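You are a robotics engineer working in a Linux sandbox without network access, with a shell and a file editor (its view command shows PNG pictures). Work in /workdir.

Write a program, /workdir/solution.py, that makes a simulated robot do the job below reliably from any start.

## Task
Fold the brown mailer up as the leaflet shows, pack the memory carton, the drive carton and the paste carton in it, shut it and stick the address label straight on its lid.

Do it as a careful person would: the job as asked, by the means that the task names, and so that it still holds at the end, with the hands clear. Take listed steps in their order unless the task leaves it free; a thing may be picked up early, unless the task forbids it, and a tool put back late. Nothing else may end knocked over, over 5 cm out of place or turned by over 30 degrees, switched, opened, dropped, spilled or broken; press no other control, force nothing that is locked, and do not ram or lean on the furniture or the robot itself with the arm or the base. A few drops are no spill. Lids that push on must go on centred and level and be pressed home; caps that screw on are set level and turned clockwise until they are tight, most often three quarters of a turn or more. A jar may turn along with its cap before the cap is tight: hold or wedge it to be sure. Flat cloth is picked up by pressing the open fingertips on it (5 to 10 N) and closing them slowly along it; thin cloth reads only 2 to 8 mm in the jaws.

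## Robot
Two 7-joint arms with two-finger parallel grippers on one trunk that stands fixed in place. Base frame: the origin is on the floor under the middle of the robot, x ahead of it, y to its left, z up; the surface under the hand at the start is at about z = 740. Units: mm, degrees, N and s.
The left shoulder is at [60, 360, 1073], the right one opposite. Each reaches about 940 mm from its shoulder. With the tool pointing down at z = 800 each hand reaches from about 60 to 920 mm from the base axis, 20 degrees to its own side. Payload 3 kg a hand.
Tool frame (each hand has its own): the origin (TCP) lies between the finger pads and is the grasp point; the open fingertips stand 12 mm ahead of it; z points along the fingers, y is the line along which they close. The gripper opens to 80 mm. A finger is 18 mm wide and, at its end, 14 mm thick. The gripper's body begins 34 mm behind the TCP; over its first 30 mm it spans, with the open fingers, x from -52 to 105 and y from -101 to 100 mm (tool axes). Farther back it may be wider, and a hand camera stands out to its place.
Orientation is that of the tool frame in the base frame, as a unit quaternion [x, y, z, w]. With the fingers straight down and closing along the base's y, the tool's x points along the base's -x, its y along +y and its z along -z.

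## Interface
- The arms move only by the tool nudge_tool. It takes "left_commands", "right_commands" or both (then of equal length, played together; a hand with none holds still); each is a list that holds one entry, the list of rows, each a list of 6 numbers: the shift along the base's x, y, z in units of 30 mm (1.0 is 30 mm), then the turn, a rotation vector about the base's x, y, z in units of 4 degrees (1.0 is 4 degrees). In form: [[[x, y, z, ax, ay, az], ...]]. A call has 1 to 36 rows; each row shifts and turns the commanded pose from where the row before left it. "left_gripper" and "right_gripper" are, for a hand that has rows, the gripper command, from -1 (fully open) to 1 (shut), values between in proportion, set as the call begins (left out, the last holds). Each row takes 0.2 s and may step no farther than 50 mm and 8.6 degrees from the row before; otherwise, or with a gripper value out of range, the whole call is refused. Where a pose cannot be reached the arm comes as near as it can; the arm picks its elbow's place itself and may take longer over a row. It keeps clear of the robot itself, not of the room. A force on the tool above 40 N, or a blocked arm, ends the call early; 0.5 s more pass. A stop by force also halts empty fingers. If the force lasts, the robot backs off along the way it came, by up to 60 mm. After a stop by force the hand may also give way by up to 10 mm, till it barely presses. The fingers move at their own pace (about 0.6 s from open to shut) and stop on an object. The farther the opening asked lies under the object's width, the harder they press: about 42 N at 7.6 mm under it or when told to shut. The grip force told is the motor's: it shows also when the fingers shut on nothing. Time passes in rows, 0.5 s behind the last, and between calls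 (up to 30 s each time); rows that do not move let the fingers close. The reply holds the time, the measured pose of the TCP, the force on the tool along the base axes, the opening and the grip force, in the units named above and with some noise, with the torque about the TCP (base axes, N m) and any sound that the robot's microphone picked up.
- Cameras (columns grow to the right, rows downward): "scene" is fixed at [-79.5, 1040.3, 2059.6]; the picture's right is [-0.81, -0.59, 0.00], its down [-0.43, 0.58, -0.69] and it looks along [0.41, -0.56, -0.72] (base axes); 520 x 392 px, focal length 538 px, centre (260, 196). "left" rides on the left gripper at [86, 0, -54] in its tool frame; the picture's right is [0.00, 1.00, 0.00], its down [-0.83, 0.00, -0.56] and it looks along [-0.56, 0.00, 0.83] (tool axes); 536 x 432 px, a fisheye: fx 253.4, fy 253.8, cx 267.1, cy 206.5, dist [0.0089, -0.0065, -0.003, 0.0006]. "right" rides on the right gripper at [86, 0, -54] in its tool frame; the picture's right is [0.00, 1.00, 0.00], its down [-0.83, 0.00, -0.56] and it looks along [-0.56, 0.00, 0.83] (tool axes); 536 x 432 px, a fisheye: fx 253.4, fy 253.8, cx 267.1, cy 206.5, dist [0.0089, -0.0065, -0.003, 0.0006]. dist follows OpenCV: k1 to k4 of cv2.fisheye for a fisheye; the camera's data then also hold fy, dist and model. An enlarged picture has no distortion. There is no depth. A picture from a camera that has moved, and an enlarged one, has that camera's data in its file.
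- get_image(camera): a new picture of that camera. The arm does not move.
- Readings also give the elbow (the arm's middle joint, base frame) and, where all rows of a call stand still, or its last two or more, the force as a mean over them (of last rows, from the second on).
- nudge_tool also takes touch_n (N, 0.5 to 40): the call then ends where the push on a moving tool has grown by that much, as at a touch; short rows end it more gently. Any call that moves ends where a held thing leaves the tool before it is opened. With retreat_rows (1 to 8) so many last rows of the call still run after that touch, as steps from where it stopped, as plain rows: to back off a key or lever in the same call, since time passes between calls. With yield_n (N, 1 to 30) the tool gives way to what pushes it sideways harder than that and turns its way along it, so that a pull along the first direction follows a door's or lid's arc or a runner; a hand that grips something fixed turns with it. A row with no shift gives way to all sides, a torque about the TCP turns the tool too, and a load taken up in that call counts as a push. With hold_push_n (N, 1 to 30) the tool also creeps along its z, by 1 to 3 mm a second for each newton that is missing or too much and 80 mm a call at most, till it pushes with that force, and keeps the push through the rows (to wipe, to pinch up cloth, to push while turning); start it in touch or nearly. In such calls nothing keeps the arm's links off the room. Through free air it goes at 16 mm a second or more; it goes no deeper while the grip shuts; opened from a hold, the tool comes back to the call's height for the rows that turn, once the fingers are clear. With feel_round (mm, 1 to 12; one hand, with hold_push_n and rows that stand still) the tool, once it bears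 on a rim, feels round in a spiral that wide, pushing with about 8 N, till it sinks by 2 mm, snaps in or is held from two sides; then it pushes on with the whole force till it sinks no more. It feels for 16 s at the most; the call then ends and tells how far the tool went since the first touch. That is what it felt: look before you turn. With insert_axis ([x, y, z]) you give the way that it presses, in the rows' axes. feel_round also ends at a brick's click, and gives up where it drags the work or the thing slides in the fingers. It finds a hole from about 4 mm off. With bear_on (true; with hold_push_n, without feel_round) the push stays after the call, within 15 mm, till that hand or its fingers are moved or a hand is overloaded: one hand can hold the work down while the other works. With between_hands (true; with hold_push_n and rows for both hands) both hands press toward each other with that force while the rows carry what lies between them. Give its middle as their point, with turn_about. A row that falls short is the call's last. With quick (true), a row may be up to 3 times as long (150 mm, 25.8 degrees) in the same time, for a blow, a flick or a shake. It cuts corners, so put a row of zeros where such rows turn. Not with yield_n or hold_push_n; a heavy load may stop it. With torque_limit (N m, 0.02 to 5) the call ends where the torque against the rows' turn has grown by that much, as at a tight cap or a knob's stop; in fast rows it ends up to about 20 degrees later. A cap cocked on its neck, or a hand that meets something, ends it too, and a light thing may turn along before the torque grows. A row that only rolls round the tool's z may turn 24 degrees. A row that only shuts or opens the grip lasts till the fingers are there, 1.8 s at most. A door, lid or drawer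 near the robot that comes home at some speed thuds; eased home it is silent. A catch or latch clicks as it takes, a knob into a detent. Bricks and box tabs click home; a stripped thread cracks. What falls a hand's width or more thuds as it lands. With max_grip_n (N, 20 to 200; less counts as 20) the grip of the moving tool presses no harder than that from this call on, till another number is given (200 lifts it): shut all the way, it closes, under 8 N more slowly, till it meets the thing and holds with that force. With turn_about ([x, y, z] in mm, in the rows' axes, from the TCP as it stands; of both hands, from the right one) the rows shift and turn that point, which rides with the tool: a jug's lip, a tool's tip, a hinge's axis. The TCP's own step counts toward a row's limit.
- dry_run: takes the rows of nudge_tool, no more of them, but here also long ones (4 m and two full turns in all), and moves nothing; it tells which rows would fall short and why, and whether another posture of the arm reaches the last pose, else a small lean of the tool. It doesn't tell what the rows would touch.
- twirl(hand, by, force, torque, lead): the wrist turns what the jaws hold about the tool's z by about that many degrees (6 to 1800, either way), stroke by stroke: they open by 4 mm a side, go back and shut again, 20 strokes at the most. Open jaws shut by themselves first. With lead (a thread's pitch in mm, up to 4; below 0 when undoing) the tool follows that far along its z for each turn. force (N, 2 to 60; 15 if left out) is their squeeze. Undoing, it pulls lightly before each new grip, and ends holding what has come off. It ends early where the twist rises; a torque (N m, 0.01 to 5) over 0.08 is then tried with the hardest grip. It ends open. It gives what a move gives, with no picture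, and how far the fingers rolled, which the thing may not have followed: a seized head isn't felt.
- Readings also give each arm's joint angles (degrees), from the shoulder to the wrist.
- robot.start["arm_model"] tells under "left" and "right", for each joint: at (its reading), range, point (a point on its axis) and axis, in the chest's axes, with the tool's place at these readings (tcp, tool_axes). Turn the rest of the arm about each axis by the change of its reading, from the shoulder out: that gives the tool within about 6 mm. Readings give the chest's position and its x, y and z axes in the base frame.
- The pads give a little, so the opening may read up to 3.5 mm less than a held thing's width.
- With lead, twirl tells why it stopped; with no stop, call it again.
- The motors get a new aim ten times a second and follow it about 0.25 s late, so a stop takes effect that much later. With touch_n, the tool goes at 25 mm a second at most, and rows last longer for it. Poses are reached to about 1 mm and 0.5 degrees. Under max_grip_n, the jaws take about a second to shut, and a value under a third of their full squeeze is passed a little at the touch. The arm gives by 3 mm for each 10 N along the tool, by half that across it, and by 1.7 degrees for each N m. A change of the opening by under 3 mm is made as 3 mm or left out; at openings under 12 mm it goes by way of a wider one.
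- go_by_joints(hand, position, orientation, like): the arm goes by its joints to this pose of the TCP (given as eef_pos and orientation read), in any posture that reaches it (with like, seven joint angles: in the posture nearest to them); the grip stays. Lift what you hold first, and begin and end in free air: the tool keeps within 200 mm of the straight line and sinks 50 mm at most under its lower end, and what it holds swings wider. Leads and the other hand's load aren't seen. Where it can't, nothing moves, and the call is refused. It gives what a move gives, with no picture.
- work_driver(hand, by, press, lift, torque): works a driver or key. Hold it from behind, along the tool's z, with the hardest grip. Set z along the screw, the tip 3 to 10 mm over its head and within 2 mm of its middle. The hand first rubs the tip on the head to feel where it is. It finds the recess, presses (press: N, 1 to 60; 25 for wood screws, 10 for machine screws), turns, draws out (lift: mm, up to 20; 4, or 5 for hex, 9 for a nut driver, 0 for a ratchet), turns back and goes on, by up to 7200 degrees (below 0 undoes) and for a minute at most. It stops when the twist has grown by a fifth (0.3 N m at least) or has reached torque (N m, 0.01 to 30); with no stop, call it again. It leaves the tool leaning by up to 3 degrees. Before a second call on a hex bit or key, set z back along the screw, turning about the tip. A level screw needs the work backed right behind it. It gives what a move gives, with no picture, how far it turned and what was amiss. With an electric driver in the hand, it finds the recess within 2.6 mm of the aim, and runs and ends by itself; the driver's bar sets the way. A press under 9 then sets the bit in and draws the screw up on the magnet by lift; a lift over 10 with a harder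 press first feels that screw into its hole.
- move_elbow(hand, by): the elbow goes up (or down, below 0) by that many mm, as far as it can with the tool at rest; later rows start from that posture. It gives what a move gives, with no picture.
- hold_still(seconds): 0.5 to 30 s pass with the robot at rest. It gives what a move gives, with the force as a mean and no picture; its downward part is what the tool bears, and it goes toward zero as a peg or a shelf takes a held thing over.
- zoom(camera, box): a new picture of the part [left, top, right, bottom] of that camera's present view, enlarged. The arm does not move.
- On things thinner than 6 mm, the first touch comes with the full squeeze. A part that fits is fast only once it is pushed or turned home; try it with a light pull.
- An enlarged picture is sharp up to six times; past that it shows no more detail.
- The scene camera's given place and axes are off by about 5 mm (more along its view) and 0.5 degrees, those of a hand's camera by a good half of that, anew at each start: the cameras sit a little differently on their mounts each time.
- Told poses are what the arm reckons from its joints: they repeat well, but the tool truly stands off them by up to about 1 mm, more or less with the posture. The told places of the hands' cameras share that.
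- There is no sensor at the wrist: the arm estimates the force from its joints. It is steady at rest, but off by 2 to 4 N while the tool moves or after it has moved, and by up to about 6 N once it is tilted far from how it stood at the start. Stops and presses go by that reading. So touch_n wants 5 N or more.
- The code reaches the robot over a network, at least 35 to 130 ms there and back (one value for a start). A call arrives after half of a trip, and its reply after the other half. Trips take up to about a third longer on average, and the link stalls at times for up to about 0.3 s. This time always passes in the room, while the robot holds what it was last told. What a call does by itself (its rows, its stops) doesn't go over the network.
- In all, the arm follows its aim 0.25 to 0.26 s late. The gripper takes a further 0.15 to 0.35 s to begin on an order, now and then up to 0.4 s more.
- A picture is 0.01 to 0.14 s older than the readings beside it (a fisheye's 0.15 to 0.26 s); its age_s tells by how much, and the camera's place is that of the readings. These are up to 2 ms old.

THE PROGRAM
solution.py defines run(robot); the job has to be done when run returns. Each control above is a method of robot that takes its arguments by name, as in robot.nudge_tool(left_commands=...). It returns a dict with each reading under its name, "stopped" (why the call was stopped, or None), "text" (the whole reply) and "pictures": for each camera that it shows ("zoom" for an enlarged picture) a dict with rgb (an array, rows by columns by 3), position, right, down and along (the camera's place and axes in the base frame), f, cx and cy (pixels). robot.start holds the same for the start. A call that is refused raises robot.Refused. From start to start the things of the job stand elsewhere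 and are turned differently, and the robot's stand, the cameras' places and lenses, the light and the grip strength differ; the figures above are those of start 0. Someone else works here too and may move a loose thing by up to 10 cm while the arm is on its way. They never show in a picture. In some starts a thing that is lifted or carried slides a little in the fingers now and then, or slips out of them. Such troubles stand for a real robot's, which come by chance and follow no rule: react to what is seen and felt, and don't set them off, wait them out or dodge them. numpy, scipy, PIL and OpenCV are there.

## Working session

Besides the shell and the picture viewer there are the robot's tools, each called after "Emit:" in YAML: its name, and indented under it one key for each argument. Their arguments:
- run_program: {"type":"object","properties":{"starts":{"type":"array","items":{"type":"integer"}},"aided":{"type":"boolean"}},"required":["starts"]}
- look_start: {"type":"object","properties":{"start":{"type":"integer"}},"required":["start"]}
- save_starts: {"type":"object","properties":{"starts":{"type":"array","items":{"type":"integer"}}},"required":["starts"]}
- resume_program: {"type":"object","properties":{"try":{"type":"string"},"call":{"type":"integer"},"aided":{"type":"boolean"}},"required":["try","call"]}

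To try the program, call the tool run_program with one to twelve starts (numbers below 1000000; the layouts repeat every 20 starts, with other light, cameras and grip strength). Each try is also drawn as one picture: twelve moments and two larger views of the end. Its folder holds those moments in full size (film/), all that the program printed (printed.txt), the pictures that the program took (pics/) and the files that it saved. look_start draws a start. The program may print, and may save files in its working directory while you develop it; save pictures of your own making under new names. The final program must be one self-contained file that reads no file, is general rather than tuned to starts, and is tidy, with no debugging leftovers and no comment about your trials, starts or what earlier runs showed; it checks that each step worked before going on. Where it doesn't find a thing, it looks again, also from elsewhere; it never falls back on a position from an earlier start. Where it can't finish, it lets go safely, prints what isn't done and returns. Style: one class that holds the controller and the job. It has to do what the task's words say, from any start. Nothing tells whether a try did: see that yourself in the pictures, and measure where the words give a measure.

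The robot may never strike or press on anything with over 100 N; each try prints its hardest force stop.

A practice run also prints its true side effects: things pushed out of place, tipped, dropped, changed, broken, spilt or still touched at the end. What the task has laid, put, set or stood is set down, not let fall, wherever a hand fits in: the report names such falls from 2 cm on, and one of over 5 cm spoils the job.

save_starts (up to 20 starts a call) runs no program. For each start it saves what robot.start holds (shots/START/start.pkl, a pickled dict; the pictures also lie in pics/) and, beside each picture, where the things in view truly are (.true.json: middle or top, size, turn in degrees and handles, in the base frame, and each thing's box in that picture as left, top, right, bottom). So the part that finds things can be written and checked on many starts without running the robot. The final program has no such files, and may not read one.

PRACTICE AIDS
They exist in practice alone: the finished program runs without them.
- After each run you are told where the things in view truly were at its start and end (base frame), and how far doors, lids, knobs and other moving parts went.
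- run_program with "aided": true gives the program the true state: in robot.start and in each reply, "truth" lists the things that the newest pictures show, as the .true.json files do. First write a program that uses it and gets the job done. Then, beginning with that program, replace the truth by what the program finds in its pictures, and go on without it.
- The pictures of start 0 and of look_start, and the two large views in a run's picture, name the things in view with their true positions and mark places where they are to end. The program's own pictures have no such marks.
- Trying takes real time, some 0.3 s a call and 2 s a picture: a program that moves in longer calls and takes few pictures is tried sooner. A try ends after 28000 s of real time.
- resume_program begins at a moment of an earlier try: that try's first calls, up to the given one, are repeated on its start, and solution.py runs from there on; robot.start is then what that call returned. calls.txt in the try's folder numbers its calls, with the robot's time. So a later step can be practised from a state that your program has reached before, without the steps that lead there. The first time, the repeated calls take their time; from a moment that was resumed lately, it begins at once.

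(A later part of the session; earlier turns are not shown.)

```bash
cd /workdir; ls; ls dev; wc -l dev/*.py | tail -50; cat dev/lib.py
```

```text
dev
pics
runs
shots
solution.py
start0
blank_ortho.png
e1.py
e10.py
e11.py
e12.py
e13.py
e14.py
e15.py
e16.py
e17.py
e18.py
e19.py
e2.py
e20.py
e21.py
e22.py
e23.py
e24.py
e25.py
e26.py
e27.py
e28.py
e29.py
e3.py
e30.py
e31.py
e4.py
e5.py
e6.py
e7.py
e8.py
e9.py
geo.py
layouts.py
lib.py
maps.py
mk.sh
mont.py
show.sh
steps.py
steps_old.py
steps_x.py
vis.py
   24 dev/e1.py
   22 dev/e10.py
   29 dev/e11.py
   30 dev/e12.py
   19 dev/e13.py
    8 dev/e14.py
    8 dev/e15.py
   14 dev/e16.py
   27 dev/e17.py
    7 dev/e18.py
    8 dev/e19.py
   12 dev/e2.py
    6 dev/e20.py
   25 dev/e21.py
   14 dev/e22.py
   15 dev/e23.py
   22 dev/e24.py
   26 dev/e25.py
   15 dev/e26.py
    5 dev/e27.py
   21 dev/e28.py
   10 dev/e29.py
   29 dev/e3.py
   15 dev/e30.py
   11 dev/e31.py
   27 dev/e4.py
   23 dev/e5.py
   40 dev/e6.py
   24 dev/e7.py
   15 dev/e8.py
   36 dev/e9.py
  112 dev/geo.py
   30 dev/layouts.py
  125 dev/lib.py
   25 dev/maps.py
   16 dev/mont.py
  193 dev/steps.py
  106 dev/steps_old.py
  100 dev/steps_x.py
   14 dev/vis.py
 1308 total
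import numpy as np, json, pickle
from PIL import Image
from scipy.spatial.transform import Rotation as Rot, Slerp
np.set_printoptions(precision=1, suppress=True, linewidth=200)
L,Rr='left','right'
def V(*a): return np.array(a,float)
def unit(v): v=np.asarray(v,float); return v/np.linalg.norm(v)
def rot(axis,deg): return Rot.from_rotvec(unit(axis)*np.radians(deg)).as_matrix()
X,Y,Z=np.eye(3)
DOWN=np.array([[-1,0,0],[0,1,0],[0,0,-1.]])
def frame(z,x):
    z=unit(z); x=unit(np.asarray(x,float)-z*np.dot(x,z)); return np.column_stack([x,np.cross(z,x),z])
class Dev:
    def __init__(s,robot):
        s.robot=robot; s.r=robot.start; s.T={}; s.n=0; s.moved=(L,Rr)
        s.upd(robot.start)
        s.cmd={h:s.pose(h) for h in (L,Rr)}
    def upd(s,r):
        if 'left_eef_pos' in r: s.r=r
        t=r.get('truth')
        if t:
            for x in (t['things'] if isinstance(t,dict) else t): s.T[x['name'].replace('brown mailer ','')]=x
            s.last=[x['name'].replace('brown mailer ','') for x in (t['things'] if isinstance(t,dict) else t)]
        return r
    def pose(s,h): return np.array(s.r[h+'_eef_pos'],float), Rot.from_quat(s.r[h+'_orientation']).as_matrix()
    def F(s,h): return np.array(s.r[h+'_contact_force'])
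    def ang(s):
        ab=lambda n:''.join(w[0] for w in n.split()).upper()
        m=s.T['brown mailer']
        return ' '.join(f"{ab(n)}={s.T[n]['now']:.0f}" for n in sorted(s.last) if 'now' in s.T[n] and abs(s.T[n]['now'])>1.6)+f" | M {[int(c) for c in m['centre']]} {m['yaw']:.0f} t{m['tilt']}"
    def log(s,tag=''):
        f=lambda a,n=1:','.join(f'{x:.{n}f}' for x in a)
        print(f"[{s.n}] {tag} t{s.r['time']:.0f}", *[f"{h[0]}({f(s.loc(h))}) F({f(s.M.T@s.F(h),0)}) w{s.r[h+'_grip_width']:.0f} j{f(s.r[h+'_joint angles'][4:6],0)}" for h in s.moved], s.ang() if s.T else '', (s.r['stopped'] or '')[:70], s.extra()[-110:])
    def path(s,left=None,right=None,step=25,turn=6,grip=None,tag='',**kw):
        """lists of (p,R) waypoints, equal length for both hands"""
        W={h:w for h,w in ((L,left),(Rr,right)) if w is not None}
        n=len(next(iter(W.values()))); s.moved=tuple(W)
        rows={h:[] for h in W}; cur={h:s.cmd[h] for h in W}
        for i in range(n):
            d={h:(W[h][i][0]-cur[h][0],Rot.from_matrix(W[h][i][1]@cur[h][1].T).as_rotvec(degrees=True)) for h in W}
            k=max(1,*[int(np.ceil(max(np.linalg.norm(a)/step,np.linalg.norm(b)/turn)-1e-6)) for a,b in d.values()])
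            for h in W:
                rows[h]+=[list(d[h][0]/k/30)+list(d[h][1]/k/4)]*k; cur[h]=W[h][i]
        N=len(next(iter(rows.values())))
        for i in range(0,N,36):
            a={h+'_commands':[rows[h][i:i+36]] for h in W}
            for h,g in (grip or {}).items(): a[h+'_gripper']=float(np.clip(1-g/40,-1,1))
            s.upd(s.robot.nudge_tool(**a,**kw)); s.n+=1
            if s.r['stopped']:
                print('  STOP',s.n,s.r['stopped'][:200])
                break
        for h in W:
            p,R=s.pose(h); err=np.linalg.norm(p-cur[h][0]); short=s.extra(); f=np.linalg.norm(s.F(h))
            ea=Rot.from_matrix(R@cur[h][1].T).magnitude()*57.3
            lost=f<5 and (err>2.5 or ea>2)
            s.cmd[h]=(p,R) if s.r['stopped'] or short or lost else cur[h]
            if not s.r['stopped'] and (short or lost): print('  !!',s.n,h,'err',round(err,1),round(ea,1),short[-90:])
            if short and 'would meet' in short or 'at its end' in short: s.log('short'); raise SystemExit
        if tag: s.log(tag)
        return s.r
    def go(s,left=None,right=None,**kw):
        return s.path([left] if left is not None else None,[right] if right is not None else None,**kw)
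    def pic(s,cam,name=None,box=None):
        r=s.robot.zoom(camera=cam,box=[float(b) for b in box]) if box is not None else s.robot.get_image(camera=cam)
        s.n+=1; s.upd(r); p=next(iter(r['pictures'].values()))
        if name:
            Image.fromarray(np.asarray(p['rgb']).astype(np.uint8)).save(name+'.png'); pickle.dump(p,open(name+'.pkl','wb'))
        return p
    def scene_zoom(s,P,half,name):
        if not hasattr(s,'scene'): s.scene=s.robot.start.get('pictures',{}).get('scene') or s.pic('scene')
        c=s.scene
        d=np.array(P)-c['position']; z=d@c['along']; u=c['cx']+c['f']*(d@c['right'])/z; v=c['cy']+c['f']*(d@c['down'])/z; w=c['f']*half/z
        return s.pic('scene',name,[max(0,u-w),max(0,v-w*.75),min(520,u+w),min(392,v+w*.75)])
    def mailer(s):
        m=s.T['brown mailer']; s.O=V(m['centre'][0],m['centre'][1],740); s.M=rot(Z,m['yaw']+90)
    def dry(s,h,W):
        cur=s.cmd[h]; rows=[]
        for p,R in W:
            rows.append(list((p-cur[0])/30)+list(Rot.from_matrix(R@cur[1].T).as_rotvec(degrees=True)/4)); cur=(p,R)
        return s.robot.dry_run(**{h+'_commands':[rows]})
    def flat(s):
        N={'brown mailer':(0,0),'lid':(179.5,0),'tuck flap':(265,0),'left inner wall':(0,206.7),'right inner wall':(0,-206.7),'left outer wall':(0,132),'right outer wall':(0,-132),'back wall':(90.5,0),'left wall top':(0,169.7),'right wall top':(0,-169.7)}
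        k=[n for n in N if n in s.T]; a=np.array([complex(*N[n]) for n in k]); b=np.array([complex(*s.T[n]['centre'][:2]) for n in k])
        r=np.sum((b-b.mean())*np.conj(a-a.mean())); r/=abs(r); o=b.mean()-r*a.mean()
        s.O=V(o.real,o.imag,740); s.M=rot(Z,np.degrees(np.angle(r))); print('flat',s.O,np.degrees(np.angle(r)))
    def wait(s,t): s.upd(s.robot.hold_still(seconds=t)); s.n+=1
    def P(s,u,v,z): return s.O+s.M@V(u,v,z)
    def tool(s,xdir,tilt=0,zdir=None):
        """tool pointing down, camera side toward xdir (mailer frame); tilt leans the hand toward the camera side"""
        x=s.M@V(*xdir); x=unit(x); z=-Z*np.cos(np.radians(tilt))-x*np.sin(np.radians(tilt))
        return frame(z,x)
    def shift(s,h,d,**kw):
        p,R=s.cmd[h]; return s.go(**{h:(p+np.asarray(d,float),R)},**kw)
    def loc(s,h): return s.M.T@(s.pose(h)[0]-s.O)
    def extra(s):
        keep=[l for l in s.r['text'].split('\n') if not any(l.startswith(k) for k in ('time','left_','right_','chest','left joints','right joints'))]
        return ' / '.join(k for k in keep if not k.startswith(("stopped","stops so far")))[:400]
    def bear(s,h,n=15):
        s.upd(s.robot.nudge_tool(**{h+'_commands':[[[0]*6]*5]},hold_push_n=n,bear_on=True)); s.n+=1; s.cmd[h]=s.pose(h); s.moved=(h,); s.log('bear')
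    def feel(s,h,d,force,step=1.5,far=20):
        d=unit(d); f0=s.F(h)
        for i in range(int(far/step)):
            s.shift(h,d*step)
            if -(s.F(h)-f0)@d>force: return True
        return False

    def p(s,h,W,**kw): return s.path(**{h:W},**kw)
def r2(a,x,y):
    t=np.radians(a); return V(x*np.cos(t)-y*np.sin(t),x*np.sin(t)+y*np.cos(t))
HAND={1:L,-1:Rr}
TH=1.35
def fw_pose(d,sd,a,r=57,v=65,lean=15):
    """hand on side sd gripping the front wall standing at angle a"""
    E=r2(a,r,0); return d.P(-56.5-E[0],sd*v,TH+E[1]), rot(d.M@Y,a-90)@d.tool((0,sd,0),lean)
def chain_edge(a,rel,depth):
    I=V(98,TH)+r2(a,68.3,0)+r2(a+rel/2,6.8,0); ab=a+rel
    return I+(r2(ab,67.4,-TH)-V(0,depth) if ab<90 else r2(ab,67.4-depth,-TH))
def jaw(d,sd,g,v,z,lean,u=0):
    """body along v; (v,z) is the outer finger's pad edge"""
    c=V(v,z)+r2(90-lean,12,g/2); return d.P(u,sd*c[0],c[1]),rot(d.M@X,-sd*lean)@d.tool((-1,0,0))
def iw_pt(a,b,rho):
    return V(98,TH)+r2(a,68.3,0)+r2(a+(b-a)*.75,6.8,0)+r2(b,rho,-TH)
def hold_iw(d,sd,a,b,rho):
    c=V(98,TH)+r2(a,68.3,0)+r2(a+(b-a)*.75,6.8,0)+r2(b,rho,0)
    return d.P(0,sd*c[0],c[1]),rot(d.M@X,-sd*(90-b))@d.tool((-1,0,0))
```

```bash
cd /workdir; cat dev/steps.py; cat dev/e30.py; cat dev/e31.py; cat dev/mk.sh
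```

```text
def pin(d,h,u,v,lean=0,sd=1,over=7):
    R=d.tool((0,sd,0) if sd else (1,0,0),lean); low=2.7+9*np.sin(np.radians(lean))
    return lambda z:(d.P(u,v,low+(z if z else -over))-12*R[:,2],R)
def planar(d,h):
    p,R=d.pose(h); return (p+12*R[:,2])*V(1,1,0),np.degrees(np.arctan2(R[1,1],R[0,1]))
def attach(d,h): d.att=(h,*planar(d,h),d.O.copy(),d.M.copy())
def follow(d):
    h,p0,y0,O,M=d.att; p,y=planar(d,h); Q=rot(Z,y-y0); d.O=p+Q@(O-p0); d.M=Q@M
def where(d): return f"est {d.O[0]:.1f} {d.O[1]:.1f} {np.degrees(np.arctan2(d.M[1,0],d.M[0,0]))-90:.1f}"
def push(d,h,axis,force,W,tag='',grip=None):
    """rows through the poses W, keeping a push along axis"""
    rows=[]; cur=W[0]
    for p,R in W[1:]:
        rows.append(list((p-cur[0])/30)+list(Rot.from_matrix(R@cur[1].T).as_rotvec(degrees=True)/4)); cur=(p,R)
    d.upd(d.robot.nudge_tool(**{h+'_commands':[rows]},**({} if grip is None else {h+'_gripper':1-grip/40}),hold_push_n=force,insert_axis=[float(x) for x in axis])); d.n+=1; d.moved=(h,)
    f=-d.F(h)@axis; d.cmd[h]=(d.pose(h)[0]+axis*max(f,0)*.35,W[-1][1])
    if tag or d.r['stopped']: d.log(tag)
    return f
def hold_wing(d,a,w,phi=0,rho=47,cam=-1,sd=-1,bend=0):
    e0=V(np.cos(np.radians(a)),0,np.sin(np.radians(a))); a=a+bend; e1=V(np.cos(np.radians(a)),0,np.sin(np.radians(a))); n=V(-e1[2],0,e1[0])
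    wd=np.cos(np.radians(w))*sd*Y+np.sin(np.radians(w))*n
    p=V(56.5,sd*87.5,TH)+68*e0+66*e1+rho*wd; c,s=np.cos(np.radians(phi)),np.sin(np.radians(phi))
    return d.P(*p),d.M@frame(-(c*wd+s*e1),cam*(c*e1-s*wd))
def flap(d,hinge,out,r,xdir,lean=0,drift=0):
    """poses of a shut hand whose tip edge lies o under the free edge of a flap standing at angle a"""
    out=V(*out,0); side=abs(out@V(*xdir))>.5; slope=0 if side else 15
    def pose(a,o=0,gap=0,up=0):
        R=d.tool(xdir,np.interp(a,[50,100],[0,lean])); E=r2(a,r,-TH)-r2(max(a,90+slope),o,0)
        p=V(*hinge,TH+E[1]+up)+out*(E[0]+gap+(8 if side else 12.5))+Y*(drift if o else 0)
        return d.P(*p)-12*R[:,2],R
    pose.r=r; pose.out=out
    return pose
def edge_axis(d,pose,a): return -d.M@pose.out*np.cos(np.radians(a))-Z*np.sin(np.radians(a))
def edge_start(d,h,pose,force=9):
    axis=lambda a:edge_axis(d,pose,a)
    d.p(h,[pose(0,0,-14,6)],step=30); d.p(h,[pose(0,0,-14)],step=3)
    dz=pose.dz=d.pose(h)[0][2]-pose(0,0,0,2.7)[0][2]
    d.p(h,[pose(0,0,-14,6),pose(0,0,6,6)],step=10)
    for attempt in range(3):
        if not pinned(d): repin(d)
        up=dz+.65; f=0
        low=pose(0,0,6,up); d.p(h,[pose(0,0,6,up+2),low,low],step=8)
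        e=d.pose(h)[0][2]-low[0][2]
        if abs(e)>.8: d.shift(h,-Z*e*.5)
        f1=push(d,h,axis(0),force,[low]*7); e3=d.pose(h)[0][2]-low[0][2]; follow(d)
        print(f'dz{dz:.1f} e{e:.1f},{e3:.1f} F{f1:.0f} r{(pose(0)[0]-d.pose(h)[0])@axis(0):.1f}')
        if not d.r['stopped']: f=push(d,h,axis(20),force,[pose(a) for a in (0,1.5,4,7,10,14,18,22,26,30,34,38,42,42,42)],'lift'); follow(d)
        z=d.loc(h)[2]-8; p,R=d.pose(h); d.p(h,[(p-axis(0)*7+3*Z,d.cmd[h][1]),pose(0,0,0,z*.8+4),pose(0,0,7,z*.4+4)],step=25); d.cmd[h]=d.pose(h)[0],d.cmd[h][1]; follow(d)
        if f>3.5: break
    else: raise SystemExit
def edge_fold(d,h,pose,top,dwell=0,press=0):
    axis=lambda a:edge_axis(d,pose,a)
    low=pose(0,.01,5,pose.dz+2.5); d.p(h,[low],step=20)
    f=push(d,h,axis(0),8,[low]*8)
    f=push(d,h,axis(10),8,[pose(a,10) for a in (9,12,16,21,27,33,39,45,51,57)],'lift2'); follow(d)
    d.p(h,[pose(a,11) for a in list(range(70,top,8))+[top]],step=13,tag=None if press else 'arc')
    if press: push(d,h,axis(60),press,[d.cmd[h]]*16,'press')
    if dwell: d.wait(dwell)
    d.p(h,[pose(a,11) for a in np.linspace(top,top*.5,4)[1:]]+[pose(top*.5,1,12,15)],step=28,tag='free'); follow(d)
def hop(d,h,pose,z=100,grip=None,down=25):
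    p,R=d.cmd[h]; top=740+12+z; up=lambda q:V(q[0],q[1],max(q[2],top))
    if p[2]<top-1: d.p(h,[(up(p),R)],step=45)
    d.p(h,[(up(pose[0]),pose[1])],step=48,turn=8.5,grip=None if grip is None else {h:grip})
    if pose[0][2]<top-1: d.p(h,[pose],step=down)
def edge_lift(d,h,pose,top,force=9,dwell=0,z=100):
    if not pinned(d): repin(d)
    hop(d,h,pose(0,0,-14,z),z,0); edge_start(d,h,pose,force); edge_fold(d,h,pose,top,dwell)
def pinned(d): return d.r[d.att[0]+'_grip_width']<20 or d.F(d.att[0])[2]>15
def repin(d,force=25):
    h=d.att[0]
    for _ in range(2):
        c=d.cmd[h][0] if _ else d.pose(h)[0]; c=c+(d.F(h)-force*Z)*V(.4,.4,.36); R=d.cmd[h][1]
        if not _: d.cmd[h]=d.pose(h); R=d.pose(h)[1]
        d.p(h,[(c,R)],step=4,tag='repin' if _ else None); d.cmd[h]=(c,R)
def set_pin(d,h,A,force=25):
    d.p(h,[A(4)],step=30); d.p(h,[A(0)],step=4); d.cmd[h]=A(0); c=A(0)[0]+(d.F(h)-force*Z)*V(.4,.4,.36); d.p(h,[(c,A(0)[1])],step=3,tag='pin'); d.cmd[h]=(c,A(0)[1]); attach(d,h)
def back_ear(d,sd): return flap(d,(86,sd*95.2),(0,sd),53.3,(0,sd,0),8)
def wing_flap(d,sd): return flap(d,(191,sd*87),(0,sd),60,(0,sd,0),8)
def front_flap(d,sd): return flap(d,(-56.5,sd*22),(-1,0),69,(0,sd,0),10,sd*58)
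def inner_flap(d,sd): return flap(d,(0,sd*169.7),(0,sd),70.8,(-1,0,0))
def front_ear(d,sd):
    W=HAND[sd]
    hop(d,W,ear_pose(d,sd,-32,50),100,50,down=30)
    d.p(W,[ear_pose(d,sd,e,50) for e in range(-10,125,12)],step=20)
    d.p(W,[ear_nip(d,sd,20)]*3,grip={W:20},step=8,tag='nip')
    d.wait(3)
    d.p(W,[ear_pose(d,sd,122,50),ear_pose(d,sd,100,50),ear_pose(d,sd,85,50),ear_pose(d,sd,85,50,90)],grip={W:50},step=20,tag='rest')
def away(d,h,sd): hop(d,h,(d.P(30,sd*270,160),d.tool((0,sd,0))),110)
def put_pin(d,h,A,z=100):
    d.cmd[h]=(d.pose(h)[0],d.cmd[h][1]); hop(d,h,A(z),z,80); set_pin(d,h,A)
def unpin(d,z=100):
    h=d.att[0]; follow(d); d.shift(h,Z*(z+d.pose(h)[0][2]-d.cmd[h][0][2]),step=35)
def raise_front(d,sd):
    W,H=HAND[sd],HAND[-sd]; A=pin(d,H,60,-sd*38,20,-sd,over=8); fw=front_flap(d,sd)
    d.go(**{H:A(70),W:fw(0,0,-14,90)},grip={H:80,W:0},step=48,turn=8.5)
    set_pin(d,H,A); edge_start(d,W,fw,10)
    unpin(d,10); set_pin(d,H,pin(d,H,120,-sd*42,18,-sd,over=9))
    edge_fold(d,W,fw,134,3,26)
def grab_front(d,sd,a=87):
    H=HAND[sd]
    hop(d,H,fw_pose(d,sd,a,125),110,44)
    d.p(H,[fw_pose(d,sd,a)],step=25)
    d.p(H,[fw_pose(d,sd,a)],grip={H:0},tag='front'); attach(d,H)
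def release(d,h,g=44,back=65):
    d.p(h,[d.cmd[h]]*2,grip={h:g}); d.shift(h,-d.cmd[h][1][:,2]*back,step=35)
def move_blank(d,sd,O,heading):
    H=HAND[sd]; O0,M0=d.O.copy(),d.M.copy(); turn=(heading-np.degrees(np.arctan2(M0[1,0],M0[0,0]))+180)%360-180; W=[]
    p,R=d.cmd[H]
    for t in np.linspace(0,1,8)[1:]:
        Q=rot(Z,turn*t); W.append((O0+(O-O0)*t+Q@(p-O0)+Z*(1 if t<1 else 0),Q@R))
    d.p(H,W,step=12,turn=4,tag='moved'); follow(d); print(where(d))
def lift_back(d):
    W=Rr
    unpin(d); put_pin(d,L,pin(d,L,0,200,5,over=11))
    hop(d,W,hold_wing(d,0,62,0,95),100,44)
    d.p(W,[hold_wing(d,0,62)],step=20)
    d.p(W,[hold_wing(d,0,62)],grip={W:0},tag='grasp')
    wf=lambda a:np.interp(a,[0,80],[62,0])
    d.p(W,[hold_wing(d,a,wf(a),bend=min(5,a/2)) for a in (5,10,15,20,28,36,44,52,60,68,76,84,91)],step=25,turn=8.5,tag='carry')
    d.wait(3)
def regrip_lid(d):
    W=Rr
    d.p(W,[hold_wing(d,a,np.interp(a,[44,85],[25,0]),bend=2) for a in (84,76,68,60,52,44)],step=28,turn=8.5,tag='down')
    d.p(W,[d.cmd[W]]*3,grip={W:76},tag='rest')
    d.p(W,[hold_lid(d,-1,42,2,15,124,76),hold_lid(d,-1,42,2,34,104,88),hold_lid(d,-1,42,2)],step=20,turn=8,tag='at corner')
    d.p(W,[d.cmd[W]]*2,grip={W:0},tag='corner')
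    if d.r['right_grip_width']<1.5: raise SystemExit
    d.p(W,[hold_lid(d,-1,a,np.interp(a,[42,60],[2,10])) for a in (48,56,64,72,80,88)],step=25,turn=8.5,tag='up')
    push(d,W,-Z,9,[d.cmd[W]]*8,"seated")
    unpin(d,40); attach(d,W); d.pic('scene'); d.log('unpinned')
def hold_lid(d,sd,a,bend,phi=36,v=74,r=93,back=0):
    e0=V(np.cos(np.radians(a)),0,np.sin(np.radians(a))); a=a+bend; e1=V(np.cos(np.radians(a)),0,np.sin(np.radians(a))); wd=sd*Y
    c,s=np.cos(np.radians(phi)),np.sin(np.radians(phi)); z=-(c*wd+s*e1)
    return d.P(*(V(56.5,sd*v,TH)+68*e0+r*e1-z*(back+12))),d.M@frame(z,s*wd-c*e1)
def nod(q): return q[0],q[1]@rot(Y,-8)
def grip_iw(d,sd,a,b,rho=52):
    c=V(98,TH)+r2(a,68.3,0)+r2(a+(b-a)*.25,6.8,0)+r2(b,rho,0)
    return nod((d.P(0,sd*c[0],c[1]),rot(d.M@X,-sd*(90-b))@d.tool((-1,0,0))))
def lift_side(d,sd):
    W=HAND[sd]; J=lambda g,v,z,lean:nod(jaw(d,sd,g,v,z,lean,-6)); G=lambda a,b,rho=52:grip_iw(d,sd,a,b,rho)
    iw=inner_flap(d,sd); hop(d,W,iw(0,0,-14,30),30,0); edge_start(d,W,iw,8); edge_fold(d,W,iw,112,1)
    d.p(W,[J(45,230,90,22)],grip={W:45},step=30); d.p(W,[J(45,205,24,22),G(2,66)],step=15,tag='insert')
    d.p(W,[G(2,66)]*2,grip={W:20}); d.p(W,[G(2,66)]*2,grip={W:0},tag='grasp')
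    d.p(W,[G(a,b) for a,b in ((12,74),(24,82),(35,90),(50,99))],step=12,tag='carry50')
    d.p(W,[G(a,b) for a,b in ((60,104),(70,109),(80,113),(90,116))],step=12,tag='carry')
    d.wait(3.5)
    d.p(W,[G(75,108),G(60,100),G(50,95)],step=15)
    d.p(W,[G(50,95)]*3,grip={W:58})
    d.p(W,[G(50,95,100)],step=25,tag='rest')
def straddle(d,sd):
    W=HAND[sd]; J=lambda g,v,z,lean:nod(jaw(d,sd,g,v,z,lean,-6))
    d.p(W,[J(58,240,120,35),J(58,215,50,45)],step=30)
    d.p(W,[J(58,150,38,45)],step=12,tag='s1')
    d.p(W,[J(58,124,44,42),J(58,110,50,34)],step=10,tag='s2')
    d.p(W,[J(58,100,55,25),J(58,98.5,52,12)],step=8,tag='s3')
    d.p(W,[J(40,98.5,46,5),J(40,98.5,37,0)],grip={W:40},step=8,tag='s5')
    d.p(W,[J(24,99,34,0)],grip={W:24},step=8,tag='s6')
    d.p(W,[J(9,99.4,33,0)]*4,grip={W:0},tag='pinch'); print(d.extra())
def news(d):
    names=[l.split(':')[0] for l in d.r['text'].split('\n')]; seen=d.__dict__.setdefault('seen',set())
    new=[l[:120] for l,n in zip(d.r['text'].split('\n'),names) if n not in seen or 'click' in l]; first=not seen; seen.update(names)
    if new and not first: print('    NEW',new)
def seat(d,sd):
    W=HAND[sd]
    push(d,W,-Z,20,[d.cmd[W]]*7,'seat'); news(d)
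    p,R=d.pose(W); d.cmd[W]=p,R
    d.p(W,[(p-Z*6,R)]+[(p-Z*9,R)]*4,grip={W:12.5},tag='open13'); news(d)
    d.p(W,[d.cmd[W]]*3,grip={W:30},tag='open30'); news(d)
    d.p(W,[(d.pose(W)[0]+Z*6,R)],step=4,tag='eased'); news(d)
    return d.T[('left' if sd>0 else 'right')+' inner wall']['now']+d.T[('left' if sd>0 else 'right')+' wall top']['now']>170
def palm(d,sd):
    W=HAND[sd]; J=lambda g,v,z,lean:nod(jaw(d,sd,g,v,z,lean,-6))
    d.p(W,[J(32,99.4,33,5),J(32,99.4,32,10),J(32,99.4,32,10)],grip={W:32},step=8,tag='open32')
    push(d,W,-Z,22,[J(32,99.4,32,l) for l in (10,10,10,10,10,10,8,6,4,2,0,0,0,0)],'palm'); news(d)
    z=d.loc(W)[2]-12
    d.p(W,[J(26,99.4,z+2.5,0)]*2,step=6,grip={W:26})
    d.p(W,[J(9,99.4,z+3,0)]*7,grip={W:0},step=4,tag='pinch2'); news(d)
def leave_wall(d,sd):
    W=HAND[sd]; d.p(W,[d.cmd[W]]*3,grip={W:40},tag='open'); news(d); d.shift(W,V(0,0,70),tag='up')
def swap_lid(d):
    hop(d,L,hold_lid(d,1,87,8,back=70),150,50)
    d.p(L,[hold_lid(d,1,87,8)],step=20)
    d.p(L,[hold_lid(d,1,87,8)]*2,grip={L:0},tag='left corner')
    d.p(Rr,[d.cmd[Rr]]*2,grip={Rr:44})
    d.p(L,[hold_lid(d,1,87,2)],step=5); push(d,L,-Z,9,[d.cmd[L]]*8,'seated'); attach(d,L)
    A=hold_lid(d,-1,87,2,v=122,r=74); B=A[0]+d.M@X*40,A[1]
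    d.p(Rr,[hold_lid(d,-1,87,2,v=105,r=100),A,B,B,B],step=15,tag='unfold')
    d.p(Rr,[A,hold_lid(d,-1,87,2,v=122,r=74,back=60)],step=25,tag='off')
def ear_pose(d,sd,e,g,z=40):
    c=r2(e,38,-TH); R=d.tool((0,sd,0),12)
    return d.P(-59.5+c[1]+np.interp(e,[75,105],[-18,0])-g/2,sd*(95+c[0]+9),z)-12*R[:,2],R
def ear_nip(d,sd,g):
    R=rot(d.M@Y,-3)@d.tool((0,sd,0),12); return d.P(-60+g/2-1.3,sd*69,40)-12*R[:,2],R
def run(robot):
    d=Dev(robot); d.flat()
    raise_front(d,-1)
    unpin(d); grab_front(d,-1,86); move_blank(d,-1,V(480,75,740),0)
    front_ear(d,1); release(d,Rr); away(d,Rr,-1)
    grab_front(d,1,86); front_ear(d,-1); release(d,L); away(d,L,1)
    put_pin(d,Rr,pin(d,Rr,100,-58,10,-1,over=10))
    edge_lift(d,L,back_ear(d,1),150,dwell=3)
    unpin(d); away(d,Rr,-1)
    put_pin(d,L,pin(d,L,135,58,10,1,over=10))
    edge_lift(d,Rr,back_ear(d,-1),150,dwell=3)
    edge_lift(d,Rr,wing_flap(d,-1),105,dwell=2)
    lift_back(d); regrip_lid(d)
    lift_side(d,1); print('CALL',d.n); straddle(d,1); palm(d,1)
    W=L; d.p(W,[d.cmd[W]]*3,grip={W:40}); d.shift(W,V(0,0,70),tag='up'); d.pic(W,'a'); d.log('look')
def run(robot):
    d=Dev(robot); d.O=V(481.3,74.5,740); d.M=rot(Z,0.3); attach(d,Rr); d.wait(.5); news(d)
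    if not seat(d,1):
        palm(d,1)
        if not seat(d,1): return
    leave_wall(d,1); d.pic(L,'a')
    d.mailer(); swap_lid(d); d.pic('scene','s')
    lift_side(d,-1); print('CALL',d.n); straddle(d,-1); news(d)
    if not seat(d,-1): palm(d,-1); seat(d,-1)
    leave_wall(d,-1)
    release(d,L,50,70); d.pic(Rr,'b'); d.log('end'); d.wait(5); d.log()
#!/bin/bash
cd /workdir/dev; cat lib.py steps.py $1 > ../solution.py
```

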